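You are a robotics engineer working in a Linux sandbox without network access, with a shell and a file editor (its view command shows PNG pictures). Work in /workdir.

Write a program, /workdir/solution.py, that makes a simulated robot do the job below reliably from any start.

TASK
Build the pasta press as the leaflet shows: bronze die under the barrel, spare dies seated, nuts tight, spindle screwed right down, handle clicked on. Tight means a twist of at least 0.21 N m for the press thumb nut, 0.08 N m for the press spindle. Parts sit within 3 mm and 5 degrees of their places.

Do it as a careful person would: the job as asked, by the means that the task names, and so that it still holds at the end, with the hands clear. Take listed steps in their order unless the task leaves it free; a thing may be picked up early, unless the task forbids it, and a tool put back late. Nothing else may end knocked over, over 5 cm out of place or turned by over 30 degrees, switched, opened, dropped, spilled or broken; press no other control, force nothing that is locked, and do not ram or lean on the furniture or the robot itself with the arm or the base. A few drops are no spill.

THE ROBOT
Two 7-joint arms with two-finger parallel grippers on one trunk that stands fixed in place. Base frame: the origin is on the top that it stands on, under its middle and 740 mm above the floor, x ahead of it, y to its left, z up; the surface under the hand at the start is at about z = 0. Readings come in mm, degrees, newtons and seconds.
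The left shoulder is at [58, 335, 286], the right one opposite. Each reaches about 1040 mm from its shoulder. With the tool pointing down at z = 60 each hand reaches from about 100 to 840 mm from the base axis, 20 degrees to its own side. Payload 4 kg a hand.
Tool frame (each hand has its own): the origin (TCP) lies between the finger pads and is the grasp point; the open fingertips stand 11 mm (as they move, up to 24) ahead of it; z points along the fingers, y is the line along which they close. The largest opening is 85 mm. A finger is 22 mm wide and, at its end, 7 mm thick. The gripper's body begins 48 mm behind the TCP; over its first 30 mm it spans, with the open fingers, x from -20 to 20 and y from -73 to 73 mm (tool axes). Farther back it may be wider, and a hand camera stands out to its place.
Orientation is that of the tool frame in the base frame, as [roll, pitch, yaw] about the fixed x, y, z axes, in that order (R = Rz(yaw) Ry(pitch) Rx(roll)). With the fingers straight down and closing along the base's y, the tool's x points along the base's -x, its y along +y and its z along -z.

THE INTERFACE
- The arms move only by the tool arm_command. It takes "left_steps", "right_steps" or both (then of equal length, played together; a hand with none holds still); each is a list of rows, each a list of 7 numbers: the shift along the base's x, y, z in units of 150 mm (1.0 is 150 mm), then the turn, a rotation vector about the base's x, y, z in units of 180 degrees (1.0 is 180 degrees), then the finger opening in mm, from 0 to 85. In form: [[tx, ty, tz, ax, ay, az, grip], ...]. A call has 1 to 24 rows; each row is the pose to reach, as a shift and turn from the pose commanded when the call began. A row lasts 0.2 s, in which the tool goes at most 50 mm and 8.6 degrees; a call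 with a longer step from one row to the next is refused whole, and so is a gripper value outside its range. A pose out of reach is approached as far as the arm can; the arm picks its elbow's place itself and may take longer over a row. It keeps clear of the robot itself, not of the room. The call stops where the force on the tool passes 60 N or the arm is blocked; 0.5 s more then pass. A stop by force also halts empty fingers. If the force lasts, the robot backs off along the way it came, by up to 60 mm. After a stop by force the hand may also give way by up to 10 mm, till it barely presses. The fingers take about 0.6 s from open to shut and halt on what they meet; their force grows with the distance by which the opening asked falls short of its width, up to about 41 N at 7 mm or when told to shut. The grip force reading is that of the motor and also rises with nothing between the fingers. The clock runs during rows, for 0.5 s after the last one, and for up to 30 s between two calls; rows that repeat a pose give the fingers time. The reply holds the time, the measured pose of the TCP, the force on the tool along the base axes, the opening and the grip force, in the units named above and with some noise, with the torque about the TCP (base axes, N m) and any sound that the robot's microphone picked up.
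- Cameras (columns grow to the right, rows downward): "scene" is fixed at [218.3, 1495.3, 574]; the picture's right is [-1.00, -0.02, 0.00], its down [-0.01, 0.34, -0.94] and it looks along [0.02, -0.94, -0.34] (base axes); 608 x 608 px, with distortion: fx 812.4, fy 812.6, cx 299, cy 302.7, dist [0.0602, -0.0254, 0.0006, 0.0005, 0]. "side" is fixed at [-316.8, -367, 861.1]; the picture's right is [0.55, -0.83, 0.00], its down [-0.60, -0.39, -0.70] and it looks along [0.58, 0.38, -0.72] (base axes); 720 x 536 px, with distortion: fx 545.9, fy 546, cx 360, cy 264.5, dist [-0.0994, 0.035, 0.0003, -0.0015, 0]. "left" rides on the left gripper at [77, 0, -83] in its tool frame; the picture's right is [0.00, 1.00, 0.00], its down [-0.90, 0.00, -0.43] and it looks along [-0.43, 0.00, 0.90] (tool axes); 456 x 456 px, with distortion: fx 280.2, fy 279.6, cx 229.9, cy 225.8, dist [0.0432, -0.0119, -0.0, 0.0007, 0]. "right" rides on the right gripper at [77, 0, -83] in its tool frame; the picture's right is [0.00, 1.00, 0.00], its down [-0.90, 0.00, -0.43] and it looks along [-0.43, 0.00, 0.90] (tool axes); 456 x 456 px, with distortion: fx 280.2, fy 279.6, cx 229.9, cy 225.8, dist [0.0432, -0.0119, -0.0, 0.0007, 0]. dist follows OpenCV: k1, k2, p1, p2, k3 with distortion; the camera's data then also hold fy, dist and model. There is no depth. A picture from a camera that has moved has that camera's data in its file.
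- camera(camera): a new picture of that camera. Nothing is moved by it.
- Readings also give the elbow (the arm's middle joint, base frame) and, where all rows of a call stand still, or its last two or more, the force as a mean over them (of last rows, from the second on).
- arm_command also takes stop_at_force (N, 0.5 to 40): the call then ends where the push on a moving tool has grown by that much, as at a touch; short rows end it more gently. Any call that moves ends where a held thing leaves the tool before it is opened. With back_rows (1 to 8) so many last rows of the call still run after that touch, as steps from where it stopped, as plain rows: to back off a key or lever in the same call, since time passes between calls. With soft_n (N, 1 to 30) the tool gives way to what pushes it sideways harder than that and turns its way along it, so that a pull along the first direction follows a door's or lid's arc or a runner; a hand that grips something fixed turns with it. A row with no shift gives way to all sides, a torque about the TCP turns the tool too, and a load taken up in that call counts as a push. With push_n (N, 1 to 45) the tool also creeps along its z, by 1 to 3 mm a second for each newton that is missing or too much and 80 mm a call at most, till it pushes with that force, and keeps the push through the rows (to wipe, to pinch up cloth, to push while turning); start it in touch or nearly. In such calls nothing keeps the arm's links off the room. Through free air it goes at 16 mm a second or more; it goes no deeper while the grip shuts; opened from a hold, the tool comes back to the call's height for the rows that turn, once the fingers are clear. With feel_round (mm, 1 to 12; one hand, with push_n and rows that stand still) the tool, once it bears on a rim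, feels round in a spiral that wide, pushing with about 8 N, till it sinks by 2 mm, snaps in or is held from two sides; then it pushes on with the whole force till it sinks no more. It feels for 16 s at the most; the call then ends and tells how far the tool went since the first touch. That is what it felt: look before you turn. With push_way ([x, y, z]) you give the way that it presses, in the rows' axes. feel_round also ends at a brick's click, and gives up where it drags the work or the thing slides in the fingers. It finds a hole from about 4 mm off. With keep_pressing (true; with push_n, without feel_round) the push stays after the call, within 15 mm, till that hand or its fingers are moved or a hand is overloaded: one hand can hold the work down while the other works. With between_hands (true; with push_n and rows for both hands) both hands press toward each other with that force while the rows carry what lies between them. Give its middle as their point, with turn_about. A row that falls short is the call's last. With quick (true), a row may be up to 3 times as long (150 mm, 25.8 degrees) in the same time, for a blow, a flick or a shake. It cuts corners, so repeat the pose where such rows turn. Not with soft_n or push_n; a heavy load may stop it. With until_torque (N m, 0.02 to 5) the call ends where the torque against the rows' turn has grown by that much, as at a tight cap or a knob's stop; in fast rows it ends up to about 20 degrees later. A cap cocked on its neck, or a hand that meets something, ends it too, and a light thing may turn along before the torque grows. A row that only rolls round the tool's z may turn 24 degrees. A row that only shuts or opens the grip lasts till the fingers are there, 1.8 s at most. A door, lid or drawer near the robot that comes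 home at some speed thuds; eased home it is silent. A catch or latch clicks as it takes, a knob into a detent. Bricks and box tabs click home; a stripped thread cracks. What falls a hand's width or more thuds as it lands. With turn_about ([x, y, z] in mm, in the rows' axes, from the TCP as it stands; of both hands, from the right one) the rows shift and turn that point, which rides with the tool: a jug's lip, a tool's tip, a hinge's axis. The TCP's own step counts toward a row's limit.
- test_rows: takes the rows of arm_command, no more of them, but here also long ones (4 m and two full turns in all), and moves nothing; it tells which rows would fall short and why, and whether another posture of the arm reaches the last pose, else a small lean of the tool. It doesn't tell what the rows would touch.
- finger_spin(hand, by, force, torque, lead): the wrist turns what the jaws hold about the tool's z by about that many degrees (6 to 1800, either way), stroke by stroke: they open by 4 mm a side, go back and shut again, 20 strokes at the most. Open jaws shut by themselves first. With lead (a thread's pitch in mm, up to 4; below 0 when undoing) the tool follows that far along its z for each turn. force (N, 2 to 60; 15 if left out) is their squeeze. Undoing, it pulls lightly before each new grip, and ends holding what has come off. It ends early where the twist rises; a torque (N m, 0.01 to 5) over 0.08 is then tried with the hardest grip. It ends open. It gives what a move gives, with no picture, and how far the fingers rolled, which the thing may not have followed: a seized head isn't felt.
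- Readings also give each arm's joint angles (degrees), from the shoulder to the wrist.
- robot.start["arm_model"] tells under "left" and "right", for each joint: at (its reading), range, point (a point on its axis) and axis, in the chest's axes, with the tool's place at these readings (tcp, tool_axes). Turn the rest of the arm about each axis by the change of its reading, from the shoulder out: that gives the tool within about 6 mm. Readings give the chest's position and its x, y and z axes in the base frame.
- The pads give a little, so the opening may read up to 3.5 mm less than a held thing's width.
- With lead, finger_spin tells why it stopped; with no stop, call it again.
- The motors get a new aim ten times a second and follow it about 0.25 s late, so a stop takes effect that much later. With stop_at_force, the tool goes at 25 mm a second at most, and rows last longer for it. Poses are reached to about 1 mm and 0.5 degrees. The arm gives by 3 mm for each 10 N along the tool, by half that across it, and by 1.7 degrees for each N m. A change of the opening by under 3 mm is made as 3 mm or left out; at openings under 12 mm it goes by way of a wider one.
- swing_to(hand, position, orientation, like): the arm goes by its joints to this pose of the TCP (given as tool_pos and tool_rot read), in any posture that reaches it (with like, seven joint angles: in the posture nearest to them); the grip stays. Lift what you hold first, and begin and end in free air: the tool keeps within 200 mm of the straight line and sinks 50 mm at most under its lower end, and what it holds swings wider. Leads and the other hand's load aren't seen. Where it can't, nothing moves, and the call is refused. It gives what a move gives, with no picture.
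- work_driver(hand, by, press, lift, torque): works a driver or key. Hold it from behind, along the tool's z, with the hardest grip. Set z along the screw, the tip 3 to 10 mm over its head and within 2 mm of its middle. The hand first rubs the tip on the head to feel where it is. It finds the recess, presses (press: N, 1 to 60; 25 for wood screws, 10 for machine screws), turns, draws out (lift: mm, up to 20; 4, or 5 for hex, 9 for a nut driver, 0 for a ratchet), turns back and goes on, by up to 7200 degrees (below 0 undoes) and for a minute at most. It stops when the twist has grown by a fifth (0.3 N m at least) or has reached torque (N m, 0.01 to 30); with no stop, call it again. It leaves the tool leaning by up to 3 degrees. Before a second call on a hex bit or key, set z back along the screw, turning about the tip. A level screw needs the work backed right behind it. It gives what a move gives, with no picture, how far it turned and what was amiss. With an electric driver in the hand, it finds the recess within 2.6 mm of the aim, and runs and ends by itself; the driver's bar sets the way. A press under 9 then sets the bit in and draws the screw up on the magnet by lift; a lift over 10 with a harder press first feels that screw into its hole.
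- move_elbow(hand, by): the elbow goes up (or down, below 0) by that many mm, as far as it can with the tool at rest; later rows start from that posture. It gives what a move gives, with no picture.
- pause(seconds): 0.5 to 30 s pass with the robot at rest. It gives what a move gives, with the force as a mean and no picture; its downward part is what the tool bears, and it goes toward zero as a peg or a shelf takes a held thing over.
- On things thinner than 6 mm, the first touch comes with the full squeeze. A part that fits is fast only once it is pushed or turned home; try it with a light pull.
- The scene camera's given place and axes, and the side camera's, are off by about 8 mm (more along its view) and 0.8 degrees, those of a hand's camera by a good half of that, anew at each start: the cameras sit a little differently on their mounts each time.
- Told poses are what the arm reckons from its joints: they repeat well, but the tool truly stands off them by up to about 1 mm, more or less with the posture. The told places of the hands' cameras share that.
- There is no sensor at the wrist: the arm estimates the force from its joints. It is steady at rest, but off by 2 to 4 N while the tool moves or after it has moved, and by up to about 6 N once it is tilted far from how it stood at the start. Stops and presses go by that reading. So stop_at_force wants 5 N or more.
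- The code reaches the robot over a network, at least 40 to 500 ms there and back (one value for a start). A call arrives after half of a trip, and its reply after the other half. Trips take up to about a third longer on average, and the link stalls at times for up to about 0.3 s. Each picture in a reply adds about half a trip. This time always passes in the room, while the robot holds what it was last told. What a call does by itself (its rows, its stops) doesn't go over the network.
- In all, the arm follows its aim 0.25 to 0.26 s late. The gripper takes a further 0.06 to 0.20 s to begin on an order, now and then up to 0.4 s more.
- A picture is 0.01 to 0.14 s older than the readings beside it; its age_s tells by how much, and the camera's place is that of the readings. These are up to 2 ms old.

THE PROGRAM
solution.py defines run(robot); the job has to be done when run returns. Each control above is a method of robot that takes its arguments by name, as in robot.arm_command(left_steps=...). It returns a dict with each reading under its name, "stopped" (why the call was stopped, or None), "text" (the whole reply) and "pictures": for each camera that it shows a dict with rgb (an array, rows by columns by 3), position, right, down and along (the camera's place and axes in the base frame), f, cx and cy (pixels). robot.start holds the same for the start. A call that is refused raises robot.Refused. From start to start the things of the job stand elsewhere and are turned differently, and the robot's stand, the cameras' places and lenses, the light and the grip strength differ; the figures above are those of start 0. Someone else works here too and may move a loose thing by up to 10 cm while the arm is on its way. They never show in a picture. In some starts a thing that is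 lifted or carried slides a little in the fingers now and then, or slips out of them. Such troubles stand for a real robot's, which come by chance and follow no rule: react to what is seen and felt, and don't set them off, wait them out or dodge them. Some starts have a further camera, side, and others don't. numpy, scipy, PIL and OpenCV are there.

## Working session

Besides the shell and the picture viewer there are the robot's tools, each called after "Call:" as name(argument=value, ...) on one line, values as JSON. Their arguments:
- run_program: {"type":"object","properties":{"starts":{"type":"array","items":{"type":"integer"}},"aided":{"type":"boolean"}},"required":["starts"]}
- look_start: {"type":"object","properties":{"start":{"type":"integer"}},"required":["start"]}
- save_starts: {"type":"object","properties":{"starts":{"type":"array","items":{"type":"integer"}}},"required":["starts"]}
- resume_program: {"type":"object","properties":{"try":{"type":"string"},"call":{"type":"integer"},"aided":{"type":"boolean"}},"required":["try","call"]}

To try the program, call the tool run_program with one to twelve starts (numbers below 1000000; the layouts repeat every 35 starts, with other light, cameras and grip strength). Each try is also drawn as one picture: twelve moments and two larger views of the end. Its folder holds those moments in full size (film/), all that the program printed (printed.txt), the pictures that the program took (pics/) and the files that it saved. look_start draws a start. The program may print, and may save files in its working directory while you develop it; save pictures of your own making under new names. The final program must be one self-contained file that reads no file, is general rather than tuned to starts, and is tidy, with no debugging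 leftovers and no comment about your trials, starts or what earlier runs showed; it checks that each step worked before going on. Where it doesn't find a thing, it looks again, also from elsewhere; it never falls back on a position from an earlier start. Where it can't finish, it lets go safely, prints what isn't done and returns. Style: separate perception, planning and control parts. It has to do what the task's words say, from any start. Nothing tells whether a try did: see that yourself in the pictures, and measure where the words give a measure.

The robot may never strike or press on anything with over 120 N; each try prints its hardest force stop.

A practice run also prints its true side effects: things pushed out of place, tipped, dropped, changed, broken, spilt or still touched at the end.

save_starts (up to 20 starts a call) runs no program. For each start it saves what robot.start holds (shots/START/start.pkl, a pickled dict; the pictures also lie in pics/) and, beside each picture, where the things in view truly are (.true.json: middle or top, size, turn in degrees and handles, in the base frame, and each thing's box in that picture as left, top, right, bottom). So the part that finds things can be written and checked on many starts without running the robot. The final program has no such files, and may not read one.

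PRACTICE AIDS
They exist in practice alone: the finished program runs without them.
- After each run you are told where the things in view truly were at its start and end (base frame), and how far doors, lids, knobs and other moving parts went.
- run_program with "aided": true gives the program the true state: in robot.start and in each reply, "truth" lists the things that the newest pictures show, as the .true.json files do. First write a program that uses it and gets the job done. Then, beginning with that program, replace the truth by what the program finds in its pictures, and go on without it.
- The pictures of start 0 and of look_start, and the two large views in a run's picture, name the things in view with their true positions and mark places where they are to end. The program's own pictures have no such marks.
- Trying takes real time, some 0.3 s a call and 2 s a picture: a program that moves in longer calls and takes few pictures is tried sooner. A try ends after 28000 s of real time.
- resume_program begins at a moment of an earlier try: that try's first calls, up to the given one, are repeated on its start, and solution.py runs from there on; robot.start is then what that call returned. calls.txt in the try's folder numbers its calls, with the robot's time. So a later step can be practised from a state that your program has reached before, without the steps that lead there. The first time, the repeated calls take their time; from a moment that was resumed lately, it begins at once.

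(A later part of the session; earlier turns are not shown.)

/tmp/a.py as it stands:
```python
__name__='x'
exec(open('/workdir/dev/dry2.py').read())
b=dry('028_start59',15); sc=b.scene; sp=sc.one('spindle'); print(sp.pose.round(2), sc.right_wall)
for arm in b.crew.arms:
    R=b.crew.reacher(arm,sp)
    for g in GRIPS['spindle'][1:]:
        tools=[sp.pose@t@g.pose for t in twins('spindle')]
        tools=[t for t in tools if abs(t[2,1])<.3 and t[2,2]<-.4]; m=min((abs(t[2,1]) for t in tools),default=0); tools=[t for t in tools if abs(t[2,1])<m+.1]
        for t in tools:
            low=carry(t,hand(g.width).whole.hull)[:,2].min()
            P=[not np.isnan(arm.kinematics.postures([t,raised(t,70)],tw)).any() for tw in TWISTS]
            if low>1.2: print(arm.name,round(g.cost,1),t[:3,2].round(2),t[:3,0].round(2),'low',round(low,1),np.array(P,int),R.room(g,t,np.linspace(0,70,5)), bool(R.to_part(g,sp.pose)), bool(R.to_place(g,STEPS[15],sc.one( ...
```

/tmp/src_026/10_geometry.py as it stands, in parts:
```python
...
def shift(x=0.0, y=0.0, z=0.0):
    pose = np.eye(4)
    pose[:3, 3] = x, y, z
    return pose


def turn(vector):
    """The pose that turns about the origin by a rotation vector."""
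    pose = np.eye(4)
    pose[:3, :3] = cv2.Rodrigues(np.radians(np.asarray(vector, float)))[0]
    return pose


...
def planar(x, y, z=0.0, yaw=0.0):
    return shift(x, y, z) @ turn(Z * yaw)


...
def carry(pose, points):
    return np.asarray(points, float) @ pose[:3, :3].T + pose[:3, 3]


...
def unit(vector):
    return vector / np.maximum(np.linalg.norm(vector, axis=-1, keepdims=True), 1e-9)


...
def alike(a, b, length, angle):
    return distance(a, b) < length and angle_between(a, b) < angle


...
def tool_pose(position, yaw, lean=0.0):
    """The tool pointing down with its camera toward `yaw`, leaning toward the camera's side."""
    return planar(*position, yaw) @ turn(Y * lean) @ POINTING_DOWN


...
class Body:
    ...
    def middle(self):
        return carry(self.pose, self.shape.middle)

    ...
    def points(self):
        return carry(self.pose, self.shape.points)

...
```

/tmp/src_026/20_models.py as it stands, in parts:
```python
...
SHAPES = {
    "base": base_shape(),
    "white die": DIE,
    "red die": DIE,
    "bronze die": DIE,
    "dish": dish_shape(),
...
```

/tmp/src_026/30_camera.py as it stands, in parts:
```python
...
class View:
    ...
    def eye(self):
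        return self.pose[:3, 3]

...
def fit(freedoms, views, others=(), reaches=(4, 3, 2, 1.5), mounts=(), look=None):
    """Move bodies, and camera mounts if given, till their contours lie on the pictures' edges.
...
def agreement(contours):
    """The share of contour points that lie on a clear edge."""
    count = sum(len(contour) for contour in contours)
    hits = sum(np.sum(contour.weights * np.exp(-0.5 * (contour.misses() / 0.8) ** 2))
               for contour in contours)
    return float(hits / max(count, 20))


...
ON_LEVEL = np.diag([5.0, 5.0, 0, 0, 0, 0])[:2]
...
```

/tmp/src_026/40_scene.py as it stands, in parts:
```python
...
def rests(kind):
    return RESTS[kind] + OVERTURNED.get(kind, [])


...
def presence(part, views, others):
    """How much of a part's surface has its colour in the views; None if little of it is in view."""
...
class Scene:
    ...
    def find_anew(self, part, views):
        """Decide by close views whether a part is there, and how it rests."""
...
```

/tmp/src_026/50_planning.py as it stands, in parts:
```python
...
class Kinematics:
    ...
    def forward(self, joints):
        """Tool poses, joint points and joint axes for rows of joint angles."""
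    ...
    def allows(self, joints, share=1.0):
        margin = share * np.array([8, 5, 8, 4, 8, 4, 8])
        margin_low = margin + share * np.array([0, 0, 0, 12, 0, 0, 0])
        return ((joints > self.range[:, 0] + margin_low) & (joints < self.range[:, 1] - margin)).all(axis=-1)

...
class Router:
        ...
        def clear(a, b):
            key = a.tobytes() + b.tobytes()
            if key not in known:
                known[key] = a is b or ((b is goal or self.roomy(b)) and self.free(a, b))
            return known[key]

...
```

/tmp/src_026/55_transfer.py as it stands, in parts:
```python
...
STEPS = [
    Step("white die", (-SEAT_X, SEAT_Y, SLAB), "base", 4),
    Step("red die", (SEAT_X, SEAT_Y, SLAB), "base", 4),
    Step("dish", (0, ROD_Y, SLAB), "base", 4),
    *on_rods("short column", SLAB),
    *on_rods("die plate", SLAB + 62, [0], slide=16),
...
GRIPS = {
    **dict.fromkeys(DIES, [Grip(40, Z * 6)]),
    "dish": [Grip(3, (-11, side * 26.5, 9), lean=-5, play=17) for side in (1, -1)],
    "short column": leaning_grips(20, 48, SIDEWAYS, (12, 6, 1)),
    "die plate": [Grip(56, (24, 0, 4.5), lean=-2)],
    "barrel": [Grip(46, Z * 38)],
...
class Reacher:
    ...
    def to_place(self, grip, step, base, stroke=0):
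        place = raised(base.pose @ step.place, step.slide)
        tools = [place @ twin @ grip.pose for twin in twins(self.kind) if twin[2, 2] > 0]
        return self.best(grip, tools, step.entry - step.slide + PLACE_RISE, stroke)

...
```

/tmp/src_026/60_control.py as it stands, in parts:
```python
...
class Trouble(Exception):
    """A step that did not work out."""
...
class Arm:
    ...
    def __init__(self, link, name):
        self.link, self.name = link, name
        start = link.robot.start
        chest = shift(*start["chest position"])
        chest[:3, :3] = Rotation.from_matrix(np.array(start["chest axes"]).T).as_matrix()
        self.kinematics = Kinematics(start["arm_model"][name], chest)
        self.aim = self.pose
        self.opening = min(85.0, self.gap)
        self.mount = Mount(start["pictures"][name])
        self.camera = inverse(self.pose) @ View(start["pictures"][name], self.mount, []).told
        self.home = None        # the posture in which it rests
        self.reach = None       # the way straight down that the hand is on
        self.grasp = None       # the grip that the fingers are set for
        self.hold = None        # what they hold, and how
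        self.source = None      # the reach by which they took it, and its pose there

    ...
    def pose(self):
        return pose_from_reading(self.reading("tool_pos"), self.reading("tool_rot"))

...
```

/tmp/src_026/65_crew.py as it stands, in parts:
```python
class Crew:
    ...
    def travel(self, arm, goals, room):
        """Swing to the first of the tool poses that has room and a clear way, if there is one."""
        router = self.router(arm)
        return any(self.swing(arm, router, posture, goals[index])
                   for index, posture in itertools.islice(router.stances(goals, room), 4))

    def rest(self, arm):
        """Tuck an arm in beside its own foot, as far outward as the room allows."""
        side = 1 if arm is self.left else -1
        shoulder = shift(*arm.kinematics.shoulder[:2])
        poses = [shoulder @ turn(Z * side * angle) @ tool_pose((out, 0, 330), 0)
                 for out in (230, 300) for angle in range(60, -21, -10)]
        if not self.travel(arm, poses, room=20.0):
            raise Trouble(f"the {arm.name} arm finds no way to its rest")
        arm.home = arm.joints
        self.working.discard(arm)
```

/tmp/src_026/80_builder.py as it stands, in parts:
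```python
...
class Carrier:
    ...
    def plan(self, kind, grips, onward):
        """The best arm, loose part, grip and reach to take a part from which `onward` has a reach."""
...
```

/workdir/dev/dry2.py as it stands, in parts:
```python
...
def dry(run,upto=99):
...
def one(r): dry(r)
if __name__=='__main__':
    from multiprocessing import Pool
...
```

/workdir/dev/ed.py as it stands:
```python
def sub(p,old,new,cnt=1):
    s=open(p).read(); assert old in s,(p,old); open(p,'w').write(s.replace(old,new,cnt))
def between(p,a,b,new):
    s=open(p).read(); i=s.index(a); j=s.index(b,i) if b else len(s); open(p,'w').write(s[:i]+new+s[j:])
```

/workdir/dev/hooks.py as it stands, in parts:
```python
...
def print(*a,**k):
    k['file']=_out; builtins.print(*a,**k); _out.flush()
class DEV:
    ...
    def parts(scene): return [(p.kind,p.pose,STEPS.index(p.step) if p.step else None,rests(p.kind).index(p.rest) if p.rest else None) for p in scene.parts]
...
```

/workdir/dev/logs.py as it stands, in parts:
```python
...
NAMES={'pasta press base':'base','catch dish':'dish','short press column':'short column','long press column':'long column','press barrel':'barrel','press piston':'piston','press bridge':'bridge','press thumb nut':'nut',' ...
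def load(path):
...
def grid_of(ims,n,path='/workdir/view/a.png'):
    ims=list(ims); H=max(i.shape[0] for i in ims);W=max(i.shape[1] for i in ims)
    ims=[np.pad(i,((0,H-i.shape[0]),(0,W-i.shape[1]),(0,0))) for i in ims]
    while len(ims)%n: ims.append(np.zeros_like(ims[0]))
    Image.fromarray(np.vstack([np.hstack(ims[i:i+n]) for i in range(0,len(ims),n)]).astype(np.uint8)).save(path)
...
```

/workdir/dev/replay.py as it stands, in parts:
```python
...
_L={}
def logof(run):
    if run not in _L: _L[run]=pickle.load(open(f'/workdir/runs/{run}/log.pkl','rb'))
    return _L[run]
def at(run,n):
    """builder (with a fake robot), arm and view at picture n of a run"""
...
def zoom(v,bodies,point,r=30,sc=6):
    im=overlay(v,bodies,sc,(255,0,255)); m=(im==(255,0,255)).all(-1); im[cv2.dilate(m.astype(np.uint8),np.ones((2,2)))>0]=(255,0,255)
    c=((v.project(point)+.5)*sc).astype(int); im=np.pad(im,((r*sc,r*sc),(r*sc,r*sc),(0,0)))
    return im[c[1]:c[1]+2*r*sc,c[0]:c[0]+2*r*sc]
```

```bash
cd /workdir; sed -i "s/dry('028_start59',15)/dry('028_start59',14)/; s/STEPS\[15\]/STEPS[14]/; s/print(sp.pose.round(2), sc.right_wall)/print(sp.middle,sp.pose[:3,2].round(2))/" /tmp/a.py; python3 /tmp/a.py | cut -c1-130 | head -40
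```

```text
028_start59 12s red die:l17/18c1>>l16/16
[ 303.13538369 -319.22671468   12.        ] [-0.7  -0.71  0.1 ]
left 4.7 [ 0.49  0.49 -0.72] [0.51 0.51 0.69] low 2.9 [0 0 0 0 0] 18.0 False True
left 6.2 [ 0.49  0.49 -0.72] [0.51 0.51 0.69] low 5.0 [0 0 0 0 0] 18.0 False True
left 5.7 [ 0.49  0.49 -0.72] [-0.51 -0.51 -0.69] low 2.9 [0 0 0 0 0] 18.0 False True
left 7.2 [ 0.49  0.49 -0.72] [-0.51 -0.51 -0.69] low 5.0 [0 0 0 0 0] 18.0 False True
left 5.3 [ 0.39  0.4  -0.83] [0.58 0.59 0.56] low 3.7 [0 0 0 0 0] 18.0 False True
left 6.8 [ 0.39  0.4  -0.83] [0.58 0.59 0.56] low 6.2 [0 0 0 0 0] 18.0 False True
left 6.3 [ 0.39  0.4  -0.83] [-0.58 -0.59 -0.56] low 3.7 [0 0 0 0 0] 18.0 False True
left 7.8 [ 0.39  0.4  -0.83] [-0.58 -0.59 -0.56] low 6.2 [0 0 0 0 0] 18.0 False True
left 4.3 [ 0.23  0.23 -0.95] [0.66 0.67 0.33] low 1.8 [0 0 0 0 0] None False True
left 6.3 [ 0.23  0.23 -0.95] [0.66 0.67 0.33] low 5.6 [0 0 0 0 0] None False True
left 7.8 [ 0.23  0.23 -0.95] [0.66 0.67 0.33] low 8.4 [0 0 0 0 0] None False True
left 5.3 [ 0.23  0.23 -0.95] [-0.66 -0.67 -0.33] low 1.8 [0 0 0 0 0] None False True
left 7.3 [ 0.23  0.23 -0.95] [-0.66 -0.67 -0.33] low 5.6 [0 0 0 0 0] None False True
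left 8.8 [ 0.23  0.23 -0.95] [-0.66 -0.67 -0.33] low 8.4 [0 0 0 0 0] None False True
left 5.3 [ 0.05  0.05 -1.  ] [0.7  0.71 0.07] low 4.1 [1 0 1 0 1] None False True
left 7.3 [ 0.05  0.05 -1.  ] [0.7  0.71 0.07] low 8.1 [0 0 1 0 1] None False True
left 8.8 [ 0.05  0.05 -1.  ] [0.7  0.71 0.07] low 11.0 [0 0 0 0 1] None False True
left 6.3 [ 0.05  0.05 -1.  ] [-0.7  -0.71 -0.07] low 4.1 [1 0 1 0 1] None False True
left 8.3 [ 0.05  0.05 -1.  ] [-0.7  -0.71 -0.07] low 8.1 [0 0 1 0 1] None False True
left 9.8 [ 0.05  0.05 -1.  ] [-0.7  -0.71 -0.07] low 11.0 [0 0 0 0 1] None False True
left 6.0 [-0.07 -0.07 -0.99] [ 0.7   0.71 -0.1 ] low 3.7 [1 1 1 1 1] None False True
left 8.0 [-0.07 -0.07 -0.99] [ 0.7   0.71 -0.1 ] low 7.7 [1 1 1 1 1] None False True
left 9.5 [-0.07 -0.07 -0.99] [ 0.7   0.71 -0.1 ] low 10.7 [1 1 1 1 1] None False True
left 7.0 [-0.07 -0.07 -0.99] [-0.7  -0.71  0.1 ] low 3.7 [1 1 1 1 1] None False True
left 9.0 [-0.07 -0.07 -0.99] [-0.7  -0.71  0.1 ] low 7.7 [1 1 1 1 1] None False True
left 10.5 [-0.07 -0.07 -0.99] [-0.7  -0.71  0.1 ] low 10.7 [1 1 1 1 1] None False True
right 4.7 [ 0.49  0.49 -0.72] [0.51 0.51 0.69] low 2.9 [0 0 0 0 0] 18.0 False True
right 6.2 [ 0.49  0.49 -0.72] [0.51 0.51 0.69] low 5.0 [0 0 0 0 0] 18.0 False True
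right 5.7 [ 0.49  0.49 -0.72] [-0.51 -0.51 -0.69] low 2.9 [0 0 0 0 0] 18.0 False True
right 7.2 [ 0.49  0.49 -0.72] [-0.51 -0.51 -0.69] low 5.0 [0 0 0 0 0] 18.0 False True
right 5.3 [ 0.39  0.4  -0.83] [0.58 0.59 0.56] low 3.7 [0 0 0 0 0] 18.0 False True
right 6.8 [ 0.39  0.4  -0.83] [0.58 0.59 0.56] low 6.2 [0 0 0 0 0] 18.0 False True
right 6.3 [ 0.39  0.4  -0.83] [-0.58 -0.59 -0.56] low 3.7 [0 0 0 0 0] 18.0 False True
right 7.8 [ 0.39  0.4  -0.83] [-0.58 -0.59 -0.56] low 6.2 [0 0 0 0 0] 18.0 False True
right 4.3 [ 0.23  0.23 -0.95] [0.66 0.67 0.33] low 1.8 [0 0 0 0 0] 18.0 False True
right 6.3 [ 0.23  0.23 -0.95] [0.66 0.67 0.33] low 5.6 [0 0 0 0 0] 18.0 False True
right 7.8 [ 0.23  0.23 -0.95] [0.66 0.67 0.33] low 8.4 [0 0 0 0 0] 18.0 False True
right 5.3 [ 0.23  0.23 -0.95] [-0.66 -0.67 -0.33] low 1.8 [0 0 0 0 0] 18.0 False True
```

```bash
cd /workdir; cat dev/ed.py; cat > /tmp/e.py <<'E'
exec(open('/workdir/dev/ed.py').read())
E
cat > dev/insp.py <<'E'
# collects the close inspections of runs: (run, picture numbers, index of the part)
exec(open('/workdir/dev/replay.py').read())
out=[]
for run in sys.argv[2:]:
    L=logof(run)['log']; S=pickle.load(open(sorted(glob.glob(f'/workdir/runs/{run}/state*.pkl'))[0],'rb')); groups=[]
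    key=lambda e:tuple(round(float(p[1][:3,3].sum()),3) for p in e['parts'])
    for e in L:
        if e['n']<=S['n'] or e['held'] is not None: groups.append(None); continue
        p=e['picture']; eye=np.array(p['position']); ray=unit(np.array(p['along'])-0.25*np.array(p['down'])); t=-eye[2]/ray[2]; tg=eye+t*ray
        d=[np.linalg.norm(carry(q[1],SHAPES[q[0]].middle)[:2]-tg[:2]) for q in e['parts']]; i=int(np.argmin(d))
        ok=d[i]<4 and min(abs(t-a) for a in(230,290,360))<5
        g=groups[-1] if groups else None
        if ok and g and g['key']==key(e) and g['i']==i: g['ns'].append(e['n'])
        elif ok: groups.append(dict(key=key(e),i=i,ns=[e['n']],kind=e['parts'][i][0]))
    for g in groups:
        if g and len(g['ns'])>1: out.append((run,g['ns'],g['i'],g['kind']))
    _L.clear(); print(run,sum(o[0]==run for o in out),flush=True)
pickle.dump(out,open(sys.argv[1],'wb'))
E
python3 dev/insp.py dev/insp.pkl $(ls runs | grep -E '^02[3-6]'); python3 - <<'E'
import pickle,collections
o=pickle.load(open('/workdir/dev/insp.pkl','rb')); print(len(o),collections.Counter(x[3] for x in o),collections.Counter(len(x[1]) for x in o))
L=pickle.load(open('/workdir/runs/026_start22/log.pkl','rb'))['log']; print(L[40]['truth'][:2])
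E
```

```text
def sub(p,old,new,cnt=1):
    s=open(p).read(); assert old in s,(p,old); open(p,'w').write(s.replace(old,new,cnt))
def between(p,a,b,new):
    s=open(p).read(); i=s.index(a); j=s.index(b,i) if b else len(s); open(p,'w').write(s[:i]+new+s[j:])Traceback (most recent call last):
  File "/workdir/dev/insp.py", line 5, in <module>
    L=logof(run)['log']; S=pickle.load(open(sorted(glob.glob(f'/workdir/runs/{run}/state*.pkl'))[0],'rb')); groups=[]
      ~~~~~^^^^^
  File "<string>", line 6, in logof
FileNotFoundError: [Errno 2] No such file or directory: '/workdir/runs/023_start1/log.pkl'
Traceback (most recent call last):
  File "<stdin>", line 2, in <module>
FileNotFoundError: [Errno 2] No such file or directory: '/workdir/dev/insp.pkl'
```

```bash
cd /workdir; python3 dev/insp.py dev/insp.pkl $(ls runs/02[3-6]*/log.pkl | cut -d/ -f2) | tr '\n' ' '; python3 - <<'E'
import pickle,collections
o=pickle.load(open('/workdir/dev/insp.pkl','rb')); print(len(o),collections.Counter(x[3] for x in o),collections.Counter(len(x[1]) for x in o))
L=pickle.load(open('/workdir/runs/026_start22/log.pkl','rb'))['log']; print(str(L[40]['truth'][:1])[:600])
E
df -h /workdir | tail -1
```

```text
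023_start10 0 023_start11 0 023_start12 0 023_start14 0 023_start4 0 023_start5 0 023_start6 0 023_start7 0 023_start8 0 023_start9 0 024_start0 2 025_start0 7 026_start15 8 026_start16 19 026_start17 16 026_start18 75 026_start19 16 026_start20 25 026_start21 9 026_start22 11 188 Counter({'spindle': 84, 'short column': 24, 'dish': 19, 'nut': 17, 'die plate': 14, 'handle': 6, 'white die': 6, 'long column': 6, 'barrel': 5, 'bridge': 4, 'red die': 1, 'bronze die': 1, 'piston': 1}) Counter({4: 177, 3: 10, 2: 1})
[{'name': 'pasta press base', 'centre': [201.0, -57.0, 110.0], 'size': [204.0, 138.0, 220.0], 'yaw': 109.0, 'tilt': 0, 'foot_top_z': [0.0, 220.0]}]
/dev/vda        252G  5.6G   76G   7% /
```

```bash
cd /workdir; cat > dev/t27.py <<'E'
# replays find_anew on all logged inspections
exec(open('/workdir/dev/replay.py').read())
import io,contextlib,itertools as it
I=pickle.load(open('/workdir/dev/insp.pkl','rb'))
def case(k):
    run,ns,i,kind=I[k]
    if run not in _L: _L.clear()
    A=[at(run,n) for n in ns]; V=[a[2] for a in A]; b=A[0][0]; sc=b.scene; part=sc.parts[i]
    E=[e for e in logof(run)['log'] if e['n'] in ns]
    T=[t for e in E for t in e['truth'] if DEV.NAMES.get(t['name'],t['name'])==kind]
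    T=[t for t in T if not any(p is not part and p.kind==kind and np.linalg.norm(p.middle-t['centre'])<8 for p in sc.parts)]
    t=min(T,key=lambda t:np.linalg.norm(part.middle-t['centre'])) if T else None
    if t and np.linalg.norm(part.middle-t['centre'])>160: t=None
    return sc,part,V,t
def tilt(p): return np.degrees(np.arccos(np.clip(p.pose[2,2],-1,1)))
def feat(p,V,sc,t):
    o=[q for q in sc.parts if q is not p]; C=fit({p:0*ON_LEVEL},V,o,(1.5,)); n=sum(map(len,C)); a=agreement(C)
    e='e%.0f'%np.linalg.norm(p.middle-t['centre']) if t else 'FALSE'
    return f"{e} r{rests(p.kind).index(p.rest)} low{p.points[:,2].min():.0f} t{tilt(p):.0f} n{n} a{a:.2f} ev{n*(a-.2):.0f} p{presence(p,V,o) or 0:.2f}"
def one(k):
    sc,part,V,t=case(k); t0=time.time(); inc=feat(part,V,sc,t); before=list(sc.parts); m=part.middle
    with contextlib.redirect_stdout(io.StringIO()): sc.find_anew(part,V)
    new=[p for p in sc.parts if p not in before or p is part]
    print(k,I[k][0][2:].replace('_start','/'),I[k][1][0],I[k][3],m.round().astype(int),('T%s t%s'%(np.array(t['centre'],int),t['tilt'])) if t else '-','| in',inc,'| out',feat(new[0],V,sc,t) if new else 'none','%.0fs'%(time.time()-t0),flush=True)
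if __name__=='__main__':
    ks=[int(a) for a in sys.argv[1:]]
    if not ks:
        seen=[]
        for k,(run,ns,i,kind) in enumerate(I):
            if run not in _L: _L.clear()
            e=[e for e in logof(run)['log'] if e['n']==ns[0]][0]; p=e['parts'][i][1]
            if not any(r==run and kk==kind and alike(p,q,6,20) for r,kk,q in seen): ks.append(k); seen.append((run,kind,p))
        _L.clear(); print(len(ks),*ks,file=open('/workdir/dev/ks.txt','w'))
    from multiprocessing import Pool
    with Pool(2) as P: P.map(one,ks,4)
E
export OMP_NUM_THREADS=1 OPENBLAS_NUM_THREADS=1; nohup python3 dev/t27.py > /tmp/t27_a.txt 2>&1 &
sleep 5; python3 - <<'E'
exec(open('/workdir/dev/ed.py').read())
p='/workdir/src/65_crew.py'
between(p,'    def rest(self, arm):',None,'''    def rest(self, arm):
        """Tuck an arm in beside its own foot, as far outward as the room allows."""
        side = 1 if arm is self.left else -1
        shoulder = shift(*arm.kinematics.shoulder[:2])
        tool = shift(z=685) @ turn(-Y * arm.lift) @ tool_pose(-355 * Z, 0)
        poses = [shoulder @ turn(Z * side * angle) @ shift(out) @ tool
                 for out in (230, 300) for angle in range(60, -21, -10)]
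        if not self.travel(arm, poses, room=20.0):
            raise Trouble(f"the {arm.name} arm finds no way to its rest")
        arm.home = arm.joints
        self.working.discard(arm)

    def make_room(self, parts):
        """Lift the resting hands that hang near parts; whether there were any."""
        arms = [arm for arm in self.arms if not arm.lift and any(
            np.linalg.norm(arm.kinematics.forward(arm.home)[0][0, :2, 3] - part.middle[:2]) < 250 for part in parts)]
        for arm in arms:
            arm.lift = 75.0
            self.rest(arm)
        return bool(arms)
''')
sub('/workdir/src/60_control.py',"        self.home = None        # the posture in which it rests\n","        self.home = None        # the posture in which it rests\n        self.lift = 0.0         # how far its hand is then lifted from hanging down\n")
E
cat > /tmp/a.py <<'E'
__name__='x'
exec(open('/workdir/dev/dry2.py').read())
b=dry('028_start59',14); sc=b.scene; sp=sc.one('spindle'); c=b.carrier
print([a.name for a in b.crew.working],b.crew.right.home.round(),b.crew.right.pose[:3,3].round())
print(b.crew.make_room([sp]),b.crew.right.home.round(),b.crew.right.pose[:3,3].round(),b.crew.link.robot.log[-2:])
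print(c.plan('spindle',GRIPS['spindle'],c.to_place(STEPS[14])))
E
python3 /tmp/a.py | cut -c1-250
```

```text
028_start59 21s red die:l17/18c1>>l16/16
['left'] [-21. -10.   0. 111.   0.  79.   1.] [ 277. -414.  330.]
True [-11.  -5.   0. 101.  -8.   9.   8.] [ 626. -435.  593.] [('swing', 'left', array([303.,  14., 292.]), array([  52.,   14.,   -0.,   94.,    0.,   73., -147.])), ('swing', 'right', array([ 626., -435.,  593.]), array([-11.,  -5.,   0., 101.,  -8
  plan left 25.8 cost 6.0 [  69.   65.   -0.   36.   -6.   77. -113.]
(<x.Arm object at 0x7f391eb3ee40>, <x.Part object at 0x7f391c932b60>, <x.Grip object at 0x7f391eb794e0>, <x.Reach object at 0x7f391c9ecf50>)
```

```bash
cd /workdir; python3 - <<'E'
exec(open('/workdir/dev/ed.py').read())
p='/workdir/src/65_crew.py'
sub(p,'''        tool = shift(z=685) @ turn(-Y * arm.lift) @ tool_pose(-355 * Z, 0)
        poses = [shoulder @ turn(Z * side * angle) @ shift(out) @ tool
                 for out in (230, 300) for angle in range(60, -21, -10)]
''','''        poses = [shoulder @ planar(0, 0, 685, side * angle) @ shift(out) @ turn(-Y * lift) @ hanging
                 for lift in (arm.lift, 0) for out in (230, 300) for angle in range(60, -21, -10)]
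''')
sub(p,"        shoulder = shift(*arm.kinematics.shoulder[:2])\n","        shoulder, hanging = shift(*arm.kinematics.shoulder[:2]), tool_pose(-355 * Z, 0)\n")
between(p,'    def make_room(',None,'''    def make_room(self, parts):
        """Lift the resting hands that hang near parts; whether there were any."""
        def near(arm, part):
            return np.linalg.norm(arm.kinematics.forward(arm.home)[0][0, :2, 3] - part.middle[:2]) < 250

        arms = [arm for arm in self.arms if not arm.lift and any(near(arm, part) for part in parts)]
        for arm in arms:
            arm.lift = 75.0
            self.rest(arm)
        return bool(arms)
''')
E
sleep 540; cat dev/ks.txt | cut -c1-20; wc -l /tmp/t27_a.txt
```

```text
93 0 1 2 3 4 5 6 7 8
93 /tmp/t27_a.txt
```

```bash
sort -n /tmp/t27_a.txt | sed -E 's/\[ +/[/g; s/ +/ /g; s/ column/col/; s/die plate/plate/' | cut -c1-190
```

```text
0 4/0 22 nut [320 78 8] T[320 79 8] t180 | in e1 r1 low0 t180 n489 a0.55 ev170 p0.94 | out e1 r1 low-0 t180 n486 a0.56 ev174 p0.94 4s
1 4/0 31 nut [320 58 8] T[319 57 8] t0 | in e2 r0 low-0 t0 n299 a0.28 ev25 p0.86 | out e1 r0 low0 t0 n299 a0.72 ev156 p0.96 5s
2 5/0 22 handle [460 118 16] - | in FALSE r1 low0 t180 n888 a0.40 ev181 p0.82 | out FALSE r1 low0 t180 n889 a0.41 ev189 p0.82 18s
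3 5/0 31 handle [460 118 15] - | in FALSE r0 low-0 t0 n926 a0.35 ev135 p0.82 | out FALSE r0 low0 t0 n924 a0.37 ev156 p0.82 11s
4 5/0 40 bridge [540 -342 11] T[538 -342 11] t180 | in e2 r1 low-0 t180 n653 a0.31 ev74 p0.83 | out e1 r1 low-0 t180 n653 a0.48 ev183 p0.84 7s
5 5/0 57 dish [540 -342 12] T[544 -342 12] t180 | in e4 r1 low0 t180 n321 a0.38 ev57 p0.98 | out e2 r1 low-0 t180 n317 a0.53 ev105 p1.00 11s
6 5/0 66 dish [460 338 12] T[459 337 12] t0 | in e1 r0 low0 t0 n546 a0.49 ev159 p1.00 | out e1 r0 low0 t0 n548 a0.66 ev254 p1.00 11s
7 5/0 77 barrel [540 -342 32] T[540 -341 32] t180 | in e1 r2 low0 t180 n583 a0.38 ev106 p0.62 | out e1 r2 low0 t180 n582 a0.46 ev150 p0.63 2s
8 5/0 86 barrel [300 78 32] T[321 17 25] t94 | in e65 r0 low-0 t0 n638 a0.05 ev-93 p0.03 | out e1 r1 low-0 t94 n747 a0.46 ev195 p0.88 8s
9 6/15 22 white die [65 220 8] T[64 221 8] t0 | in e2 r0 low0 t0 n328 a0.60 ev132 p0.99 | out e1 r0 low0 t0 n327 a0.69 ev161 p1.00 3s
10 6/15 57 shortcol [180 -57 10] T[180 -56 10] t90 | in e1 r2 low1 t90 n359 a0.56 ev128 p0.88 | out e1 r2 low1 t90 n343 a0.71 ev176 p0.89 3s
11 6/15 71 shortcol [163 -91 10] T[163 -89 10] t90 | in e2 r2 low1 t90 n347 a0.65 ev157 p0.93 | out e1 r2 low1 t90 n348 a0.83 ev218 p0.95 3s
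12 6/15 107 barrel [416 501 32] T[415 501 32] t0 | in e1 r0 low0 t0 n464 a0.59 ev179 p0.55 | out e1 r0 low0 t0 n462 a0.70 ev232 p0.54 2s
13 6/15 123 longcol [431 -106 60] T[430 -105 60] t0 | in e1 r1 low10 t0 n176 a0.31 ev19 p0.92 | out e1 r0 low11 t0 n176 a0.54 ev59 p0.93 2s
14 6/15 144 handle [501 81 15] - | in FALSE r0 low0 t0 n906 a0.21 ev5 p0.78 | out FALSE r0 low0 t0 n905 a0.37 ev152 p0.83 10s
15 6/15 148 nut [475 111 8] T[473 113 8] t0 | in e3 r0 low0 t0 n307 a0.29 ev27 p0.88 | out e1 r0 low0 t0 n309 a0.77 ev177 p0.98 3s
16 6/15 167 spindle [105 -114 12] T[104 -114 12] t84 | in e1 r0 low-0 t84 n541 a0.54 ev186 p0.84 | out e1 r0 low-0 t84 n542 a0.57 ev199 p0.84 8s
17 6/16 22 white die [447 33 20] T[446 33 20] t90 | in e1 r1 low0 t90 n288 a0.77 ev165 p0.97 | out e1 r1 low-1 t89 n288 a0.80 ev174 p0.97 3s
18 6/16 26 nut [253 -84 8] T[253 -84 8] t0 | in e1 r0 low0 t0 n302 a0.79 ev179 p0.95 | out e1 r0 low0 t0 n304 a0.82 ev188 p0.95 3s
19 6/16 34 shortcol [433 -206 55] - | in FALSE r1 low24 t0 n442 a0.08 ev-55 p0.03 | out FALSE r1 low1 t0 n276 a0.87 ev185 p0.00 4s
20 6/16 60 shortcol [265 -268 31] T[265 -268 31] t0 | in e0 r0 low0 t0 n442 a0.47 ev119 p0.40 | out e0 r0 low0 t0 n443 a0.55 ev153 p0.41 2s
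21 6/16 69 handle [446 102 15] - | in FALSE r0 low0 t0 n922 a0.38 ev170 p0.75 | out FALSE r0 low0 t0 n923 a0.43 ev211 p0.75 11s
22 6/16 73 shortcol [440 45 10] T[440 46 10] t90 | in e1 r2 low1 t90 n331 a0.69 ev163 p0.95 | out e0 r2 low1 t90 n331 a0.82 ev204 p0.93 3s
23 6/16 93 plate [231 282 6] T[231 283 6] t0 | in e1 r0 low0 t0 n915 a0.61 ev379 p0.86 | out e0 r0 low0 t0 n916 a0.67 ev429 p0.86 5s
24 6/16 121 barrel [260 573 32] T[260 573 32] t0 | in e0 r0 low0 t0 n749 a0.64 ev328 p0.61 | out e1 r0 low0 t0 n750 a0.66 ev346 p0.61 4s
25 6/16 138 longcol [388 -87 60] T[388 -86 60] t0 | in e1 r1 low10 t0 n252 a0.60 ev102 p0.77 | out e1 r1 low11 t0 n264 a0.68 ev126 p0.78 1s
26 6/16 151 longcol [365 -147 60] T[365 -147 60] t0 | in e0 r1 low10 t0 n176 a0.70 ev88 p0.76 | out e2 r1 low12 t0 n176 a0.74 ev94 p0.78 1s
27 6/16 175 nut [76 -243 8] T[77 -242 8] t180 | in e1 r1 low-0 t180 n501 a0.65 ev226 p0.91 | out e1 r1 low-0 t180 n500 a0.70 ev251 p0.91 4s
33 6/16 223 nut [74 -250 8] - | in FALSE r1 low-0 t180 n492 a0.71 ev250 p0.89 | out FALSE r1 low-0 t180 n492 a0.71 ev250 p0.89 4s
36 6/17 22 white die [205 74 8] T[206 75 8] t0 | in e1 r0 low0 t0 n287 a0.69 ev141 p1.00 | out e1 r0 low0 t0 n285 a0.77 ev161 p1.00 3s
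37 6/17 35 plate [116 31 6] T[116 31 6] t0 | in e0 r0 low0 t0 n820 a0.74 ev439 p0.86 | out e0 r0 low0 t0 n820 a0.78 ev476 p0.87 6s
38 6/17 58 shortcol [568 -98 10] - | in FALSE r2 low1 t90 n240 a0.03 ev-40 p0.25 | out FALSE r1 low10 t0 n79 a0.21 ev1 p0.95 3s
39 6/17 74 shortcol [219 -557 41] - | in FALSE r1 low10 t0 n273 a0.04 ev-45 p0.23 | out FALSE r2 low1 t90 n171 a0.18 ev-3 p0.93 2s
40 6/17 81 shortcol [367 -227 45] - | in FALSE r0 low14 t0 n392 a0.16 ev-14 p0.34 | out none 2s
43 6/17 101 shortcol [578 -70 41] - | in FALSE r1 low10 t0 n383 a0.14 ev-24 p0.53 | out FALSE r1 low26 t3 n206 a0.25 ev11 p0.91 2s
44 6/17 109 shortcol [636 -237 10] - | in FALSE r2 low1 t90 n324 a0.00 ev-65 p0.00 | out FALSE r2 low1 t90 n110 a0.27 ev8 p0.95 3s
51 6/17 159 shortcol [-49 -358 55] - | in FALSE r1 low24 t0 n386 a0.03 ev-67 p0.14 | out FALSE r2 low1 t90 n170 a0.45 ev42 p0.00 3s
52 6/18 39 shortcol [430 159 10] T[429 159 10] t90 | in e1 r2 low1 t90 n347 a0.85 ev226 p0.95 | out e1 r2 low1 t90 n347 a0.87 ev234 p0.96 3s
53 6/18 54 plate [578 -262 6] T[578 -263 6] t0 | in e1 r0 low0 t0 n833 a0.80 ev502 p0.85 | out e0 r0 low0 t0 n833 a0.82 ev514 p0.85 4s
54 6/18 58 handle [520 150 14] - | in FALSE r2 low0 t90 n838 a0.15 ev-41 p0.76 | out FALSE r0 low0 t0 n882 a0.54 ev301 p0.92 9s
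55 6/18 87 longcol [395 67 8] T[395 67 8] t90 | in e0 r2 low0 t90 n462 a0.84 ev296 p0.98 | out e0 r2 low0 t90 n463 a0.89 ev320 p0.99 3s
56 6/18 102 bridge [357 388 18] T[355 386 18] t90 | in e3 r2 low0 t90 n869 a0.56 ev313 p0.48 | out e1 r2 low0 t90 n865 a0.62 ev362 p0.48 7s
57 6/18 120 nut [342 -105 14] T[342 -106 13] t90 | in e1 r2 low0 t90 n338 a0.72 ev174 p0.86 | out e1 r2 low0 t90 n336 a0.75 ev186 p0.87 6s
58 6/18 139 nut [380 350 8] T[379 349 8] t0 | in e2 r0 low0 t0 n324 a0.63 ev139 p0.85 | out e1 r0 low0 t0 n324 a0.88 ev220 p0.87 4s
59 6/18 153 spindle [553 33 30] - | in FALSE r1 low14 t93 n600 a0.04 ev-99 p0.05 | out none 8s
62 6/18 173 spindle [243 112 37] T[242 111 37] t71 | in e1 r0 low15 t72 n591 a0.50 ev176 p0.97 | out none 7s
65 6/18 193 spindle [575 301 16] - | in FALSE r1 low0 t93 n379 a0.21 ev2 p0.82 | out FALSE r0 low10 t91 n108 a0.24 ev4 p0.10 7s
69 6/18 232 spindle [573 16 26] - | in FALSE r0 low14 t84 n539 a0.09 ev-61 p0.48 | out none 8s
72 6/18 252 spindle [672 -81 30] - | in FALSE r1 low14 t93 n418 a0.02 ev-75 p0.55 | out none 7s
84 6/18 327 spindle [573 303 16] - | in FALSE r1 low0 t93 n444 a0.06 ev-61 p0.70 | out FALSE r0 low9 t91 n102 a0.23 ev3 p0.10 7s
121 6/18 563 spindle [576 36 53] - | in FALSE r2 low4 t3 n446 a0.11 ev-40 p0.41 | out none 8s
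127 6/19 22 white die [229 203 8] T[229 203 8] t0 | in e1 r0 low0 t0 n288 a0.75 ev159 p1.00 | out e1 r0 low0 t0 n286 a0.77 ev163 p1.00 3s
128 6/19 40 dish [143 440 26] - | in FALSE r0 low14 t0 n542 a0.01 ev-105 p0.00 | out FALSE r1 low14 t180 n288 a0.19 ev-3 p0.00 10s
129 6/19 48 dish [187 448 26] - | in FALSE r1 low14 t180 n326 a0.04 ev-51 p0.01 | out none 9s
130 6/19 64 dish [369 154 33] T[369 144 32] t0 | in e10 r0 low20 t1 n628 a0.37 ev109 p0.89 | out none 10s
131 6/19 68 dish [204 422 26] - | in FALSE r1 low14 t180 n286 a0.06 ev-40 p0.07 | out FALSE r1 low14 t180 n291 a0.17 ev-8 p0.10 7s
133 6/19 80 dish [286 696 42] - | in FALSE r2 low14 t90 n405 a0.00 ev-81 p0.00 | out none 8s
134 6/19 84 dish [50 696 42] - | in FALSE r2 low14 t90 n405 a0.00 ev-81 p0.00 | out FALSE r1 low-0 t180 n367 a0.18 ev-9 p0.98 7s
135 6/19 92 dish [114 497 26] - | in FALSE r1 low14 t180 n331 a0.03 ev-55 p0.00 | out FALSE r1 low14 t180 n319 a0.18 ev-6 p0.01 8s
137 6/19 116 dish [369 152 33] T[369 144 32] t0 | in e8 r1 low21 t179 n387 a0.32 ev47 p0.92 | out e11 r1 low15 t174 n349 a0.43 ev82 p0.90 10s
138 6/19 124 shortcol [267 -32 32] - | in FALSE r1 low1 t1 n26 a0.49 ev8 p0.00 | out FALSE r1 low1 t0 n158 a0.82 ev97 p0.00 1s
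143 6/20 22 white die [25 -134 8] T[26 -133 8] t0 | in e1 r0 low0 t0 n292 a0.65 ev133 p1.00 | out e1 r0 low0 t0 n292 a0.72 ev150 p1.00 3s
144 6/20 36 red die [349 -253 8] T[350 -253 8] t0 | in e2 r0 low0 t0 n292 a0.50 ev87 p0.99 | out e1 r0 low0 t0 n292 a0.51 ev90 p0.98 3s
145 6/20 49 dish [464 83 12] T[465 83 12] t0 | in e2 r1 low-0 t180 n323 a0.72 ev167 p1.00 | out e1 r0 low0 t0 n570 a0.71 ev291 p1.00 9s
146 6/20 58 dish [447 78 12] T[448 78 12] t0 | in e1 r1 low-0 t180 n323 a0.67 ev150 p1.00 | out e1 r0 low0 t0 n571 a0.71 ev292 p1.00 9s
147 6/20 71 shortcol [214 -76 31] T[215 -76 31] t0 | in e1 r0 low0 t0 n403 a0.49 ev116 p0.44 | out e1 r0 low0 t0 n403 a0.55 ev142 p0.45 2s
148 6/20 88 plate [162 129 6] T[163 129 6] t0 | in e1 r0 low0 t0 n833 a0.73 ev443 p0.87 | out e1 r0 low0 t0 n833 a0.77 ev472 p0.87 5s
149 6/20 111 barrel [445 235 32] T[446 235 32] t0 | in e1 r0 low0 t0 n740 a0.64 ev326 p0.59 | out e0 r0 low0 t0 n741 a0.66 ev339 p0.59 4s
150 6/20 130 longcol [383 -274 8] T[396 -276 18] t90 | in e17 r2 low0 t90 n294 a0.14 ev-19 p0.73 | out e1 r2 low9 t90 n430 a0.69 ev210 p0.97 4s
151 6/20 149 bridge [449 8 11] T[450 7 11] t180 | in e1 r1 low-0 t180 n649 a0.67 ev306 p0.82 | out e1 r1 low-0 t180 n645 a0.78 ev373 p0.83 7s
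152 6/20 153 handle [528 -150 15] - | in FALSE r0 low0 t0 n890 a0.14 ev-57 p0.66 | out FALSE r0 low0 t0 n890 a0.56 ev322 p0.77 11s
153 6/20 183 spindle [468 -18 12] T[469 -19 12] t84 | in e1 r0 low-0 t84 n583 a0.48 ev161 p0.75 | out e14 r0 low14 t84 n580 a0.27 ev41 p0.65 7s
154 6/20 204 spindle [-55 -534 52] - | in FALSE r2 low4 t0 n476 a0.02 ev-86 p0.09 | out FALSE r0 low-0 t84 n249 a0.27 ev17 p0.82 6s
155 6/20 219 spindle [574 101 30] - | in FALSE r1 low14 t93 n516 a0.15 ev-24 p0.73 | out FALSE r1 low14 t93 n439 a0.19 ev-5 p0.86 7s
156 6/20 235 spindle [574 99 30] - | in FALSE r1 low14 t93 n550 a0.16 ev-25 p0.75 | out FALSE r1 low14 t93 n474 a0.18 ev-9 p0.86 7s
157 6/20 243 spindle [578 -80 30] - | in FALSE r1 low14 t93 n462 a0.12 ev-37 p0.72 | out none 8s
159 6/20 276 spindle [704 -343 12] - | in FALSE r0 low-0 t84 n589 a0.00 ev-118 p0.13 | out none 7s
162 6/20 299 spindle [772 -325 30] - | in FALSE r1 low14 t93 n428 a0.04 ev-70 p0.68 | out none 6s
165 6/20 319 spindle [584 -166 70] - | in FALSE r2 low22 t2 n275 a0.14 ev-16 p0.38 | out none 8s
168 6/21 22 white die [230 -171 8] T[230 -172 8] t0 | in e1 r0 low0 t0 n296 a0.71 ev150 p1.00 | out e1 r0 low0 t0 n296 a0.71 ev151 p1.00 2s
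169 6/21 39 dish [461 151 12] T[462 151 12] t0 | in e1 r1 low-0 t180 n332 a0.74 ev181 p1.00 | out e1 r0 low0 t0 n573 a0.66 ev263 p1.00 8s
170 6/21 52 shortcol [378 -384 31] T[377 -385 31] t0 | in e1 r0 low0 t0 n388 a0.53 ev128 p0.37 | out e0 r0 low0 t0 n388 a0.65 ev175 p0.38 1s
171 6/21 73 bronze die [76 15 8] T[76 14 8] t0 | in e1 r0 low0 t0 n276 a0.37 ev47 p0.57 | out e1 r0 low0 t0 n276 a0.41 ev57 p0.56 3s
172 6/21 96 piston [314 335 14] T[299 342 15] t99 | in e17 r1 low-0 t98 n567 a0.21 ev7 p0.56 | out e1 r1 low-0 t98 n568 a0.67 ev268 p0.88 6s
173 6/21 114 longcol [416 -106 60] T[416 -107 60] t0 | in e1 r1 low10 t0 n175 a0.54 ev59 p0.87 | out e2 r0 low11 t1 n181 a0.58 ev69 p0.87 1s
174 6/21 131 bridge [198 225 11] T[199 225 11] t0 | in e1 r0 low0 t0 n968 a0.52 ev313 p0.64 | out e1 r0 low0 t0 n968 a0.54 ev326 p0.64 6s
175 6/21 144 nut [328 -108 8] T[328 -109 8] t0 | in e1 r0 low0 t0 n335 a0.64 ev147 p0.93 | out e1 r0 low0 t0 n334 a0.77 ev189 p0.94 3s
176 6/21 158 nut [130 -169 14] T[131 -171 13] t90 | in e3 r2 low0 t90 n384 a0.26 ev23 p0.71 | out e1 r2 low0 t90 n374 a0.69 ev185 p0.80 5s
177 6/22 38 shortcol [390 81 10] T[390 82 10] t90 | in e1 r2 low1 t90 n334 a0.50 ev100 p0.94 | out e0 r2 low1 t90 n335 a0.57 ev123 p0.94 3s
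178 6/22 50 plate [193 189 6] T[194 189 6] t0 | in e1 r0 low0 t0 n833 a0.75 ev454 p0.87 | out e1 r0 low0 t0 n833 a0.75 ev455 p0.87 6s
179 6/22 59 plate [209 28 32] T[209 29 32] t17 | in e1 r1 low-1 t163 n903 a0.46 ev232 p0.93 | out none 6s
182 6/22 144 plate [543 285 55] - | in FALSE r2 low19 t81 n1018 a0.04 ev-159 p0.11 | out none 6s
185 6/22 194 plate [542 283 49] - | in FALSE r2 low11 t99 n952 a0.03 ev-166 p0.15 | out none 6s
```

```bash
cd /workdir; cat > /tmp/a.py <<'E'
__name__='x'
exec(open('/workdir/dev/t27.py').read())
ims=[]
for k in (130,179,62):
    sc,part,V,t=case(k)
    ims+=[zoom(v,[part],part.middle,r=95,sc=2) for v in V]
grid_of(ims,4)
E
python3 /tmp/a.py
```

```text
(no output)
```

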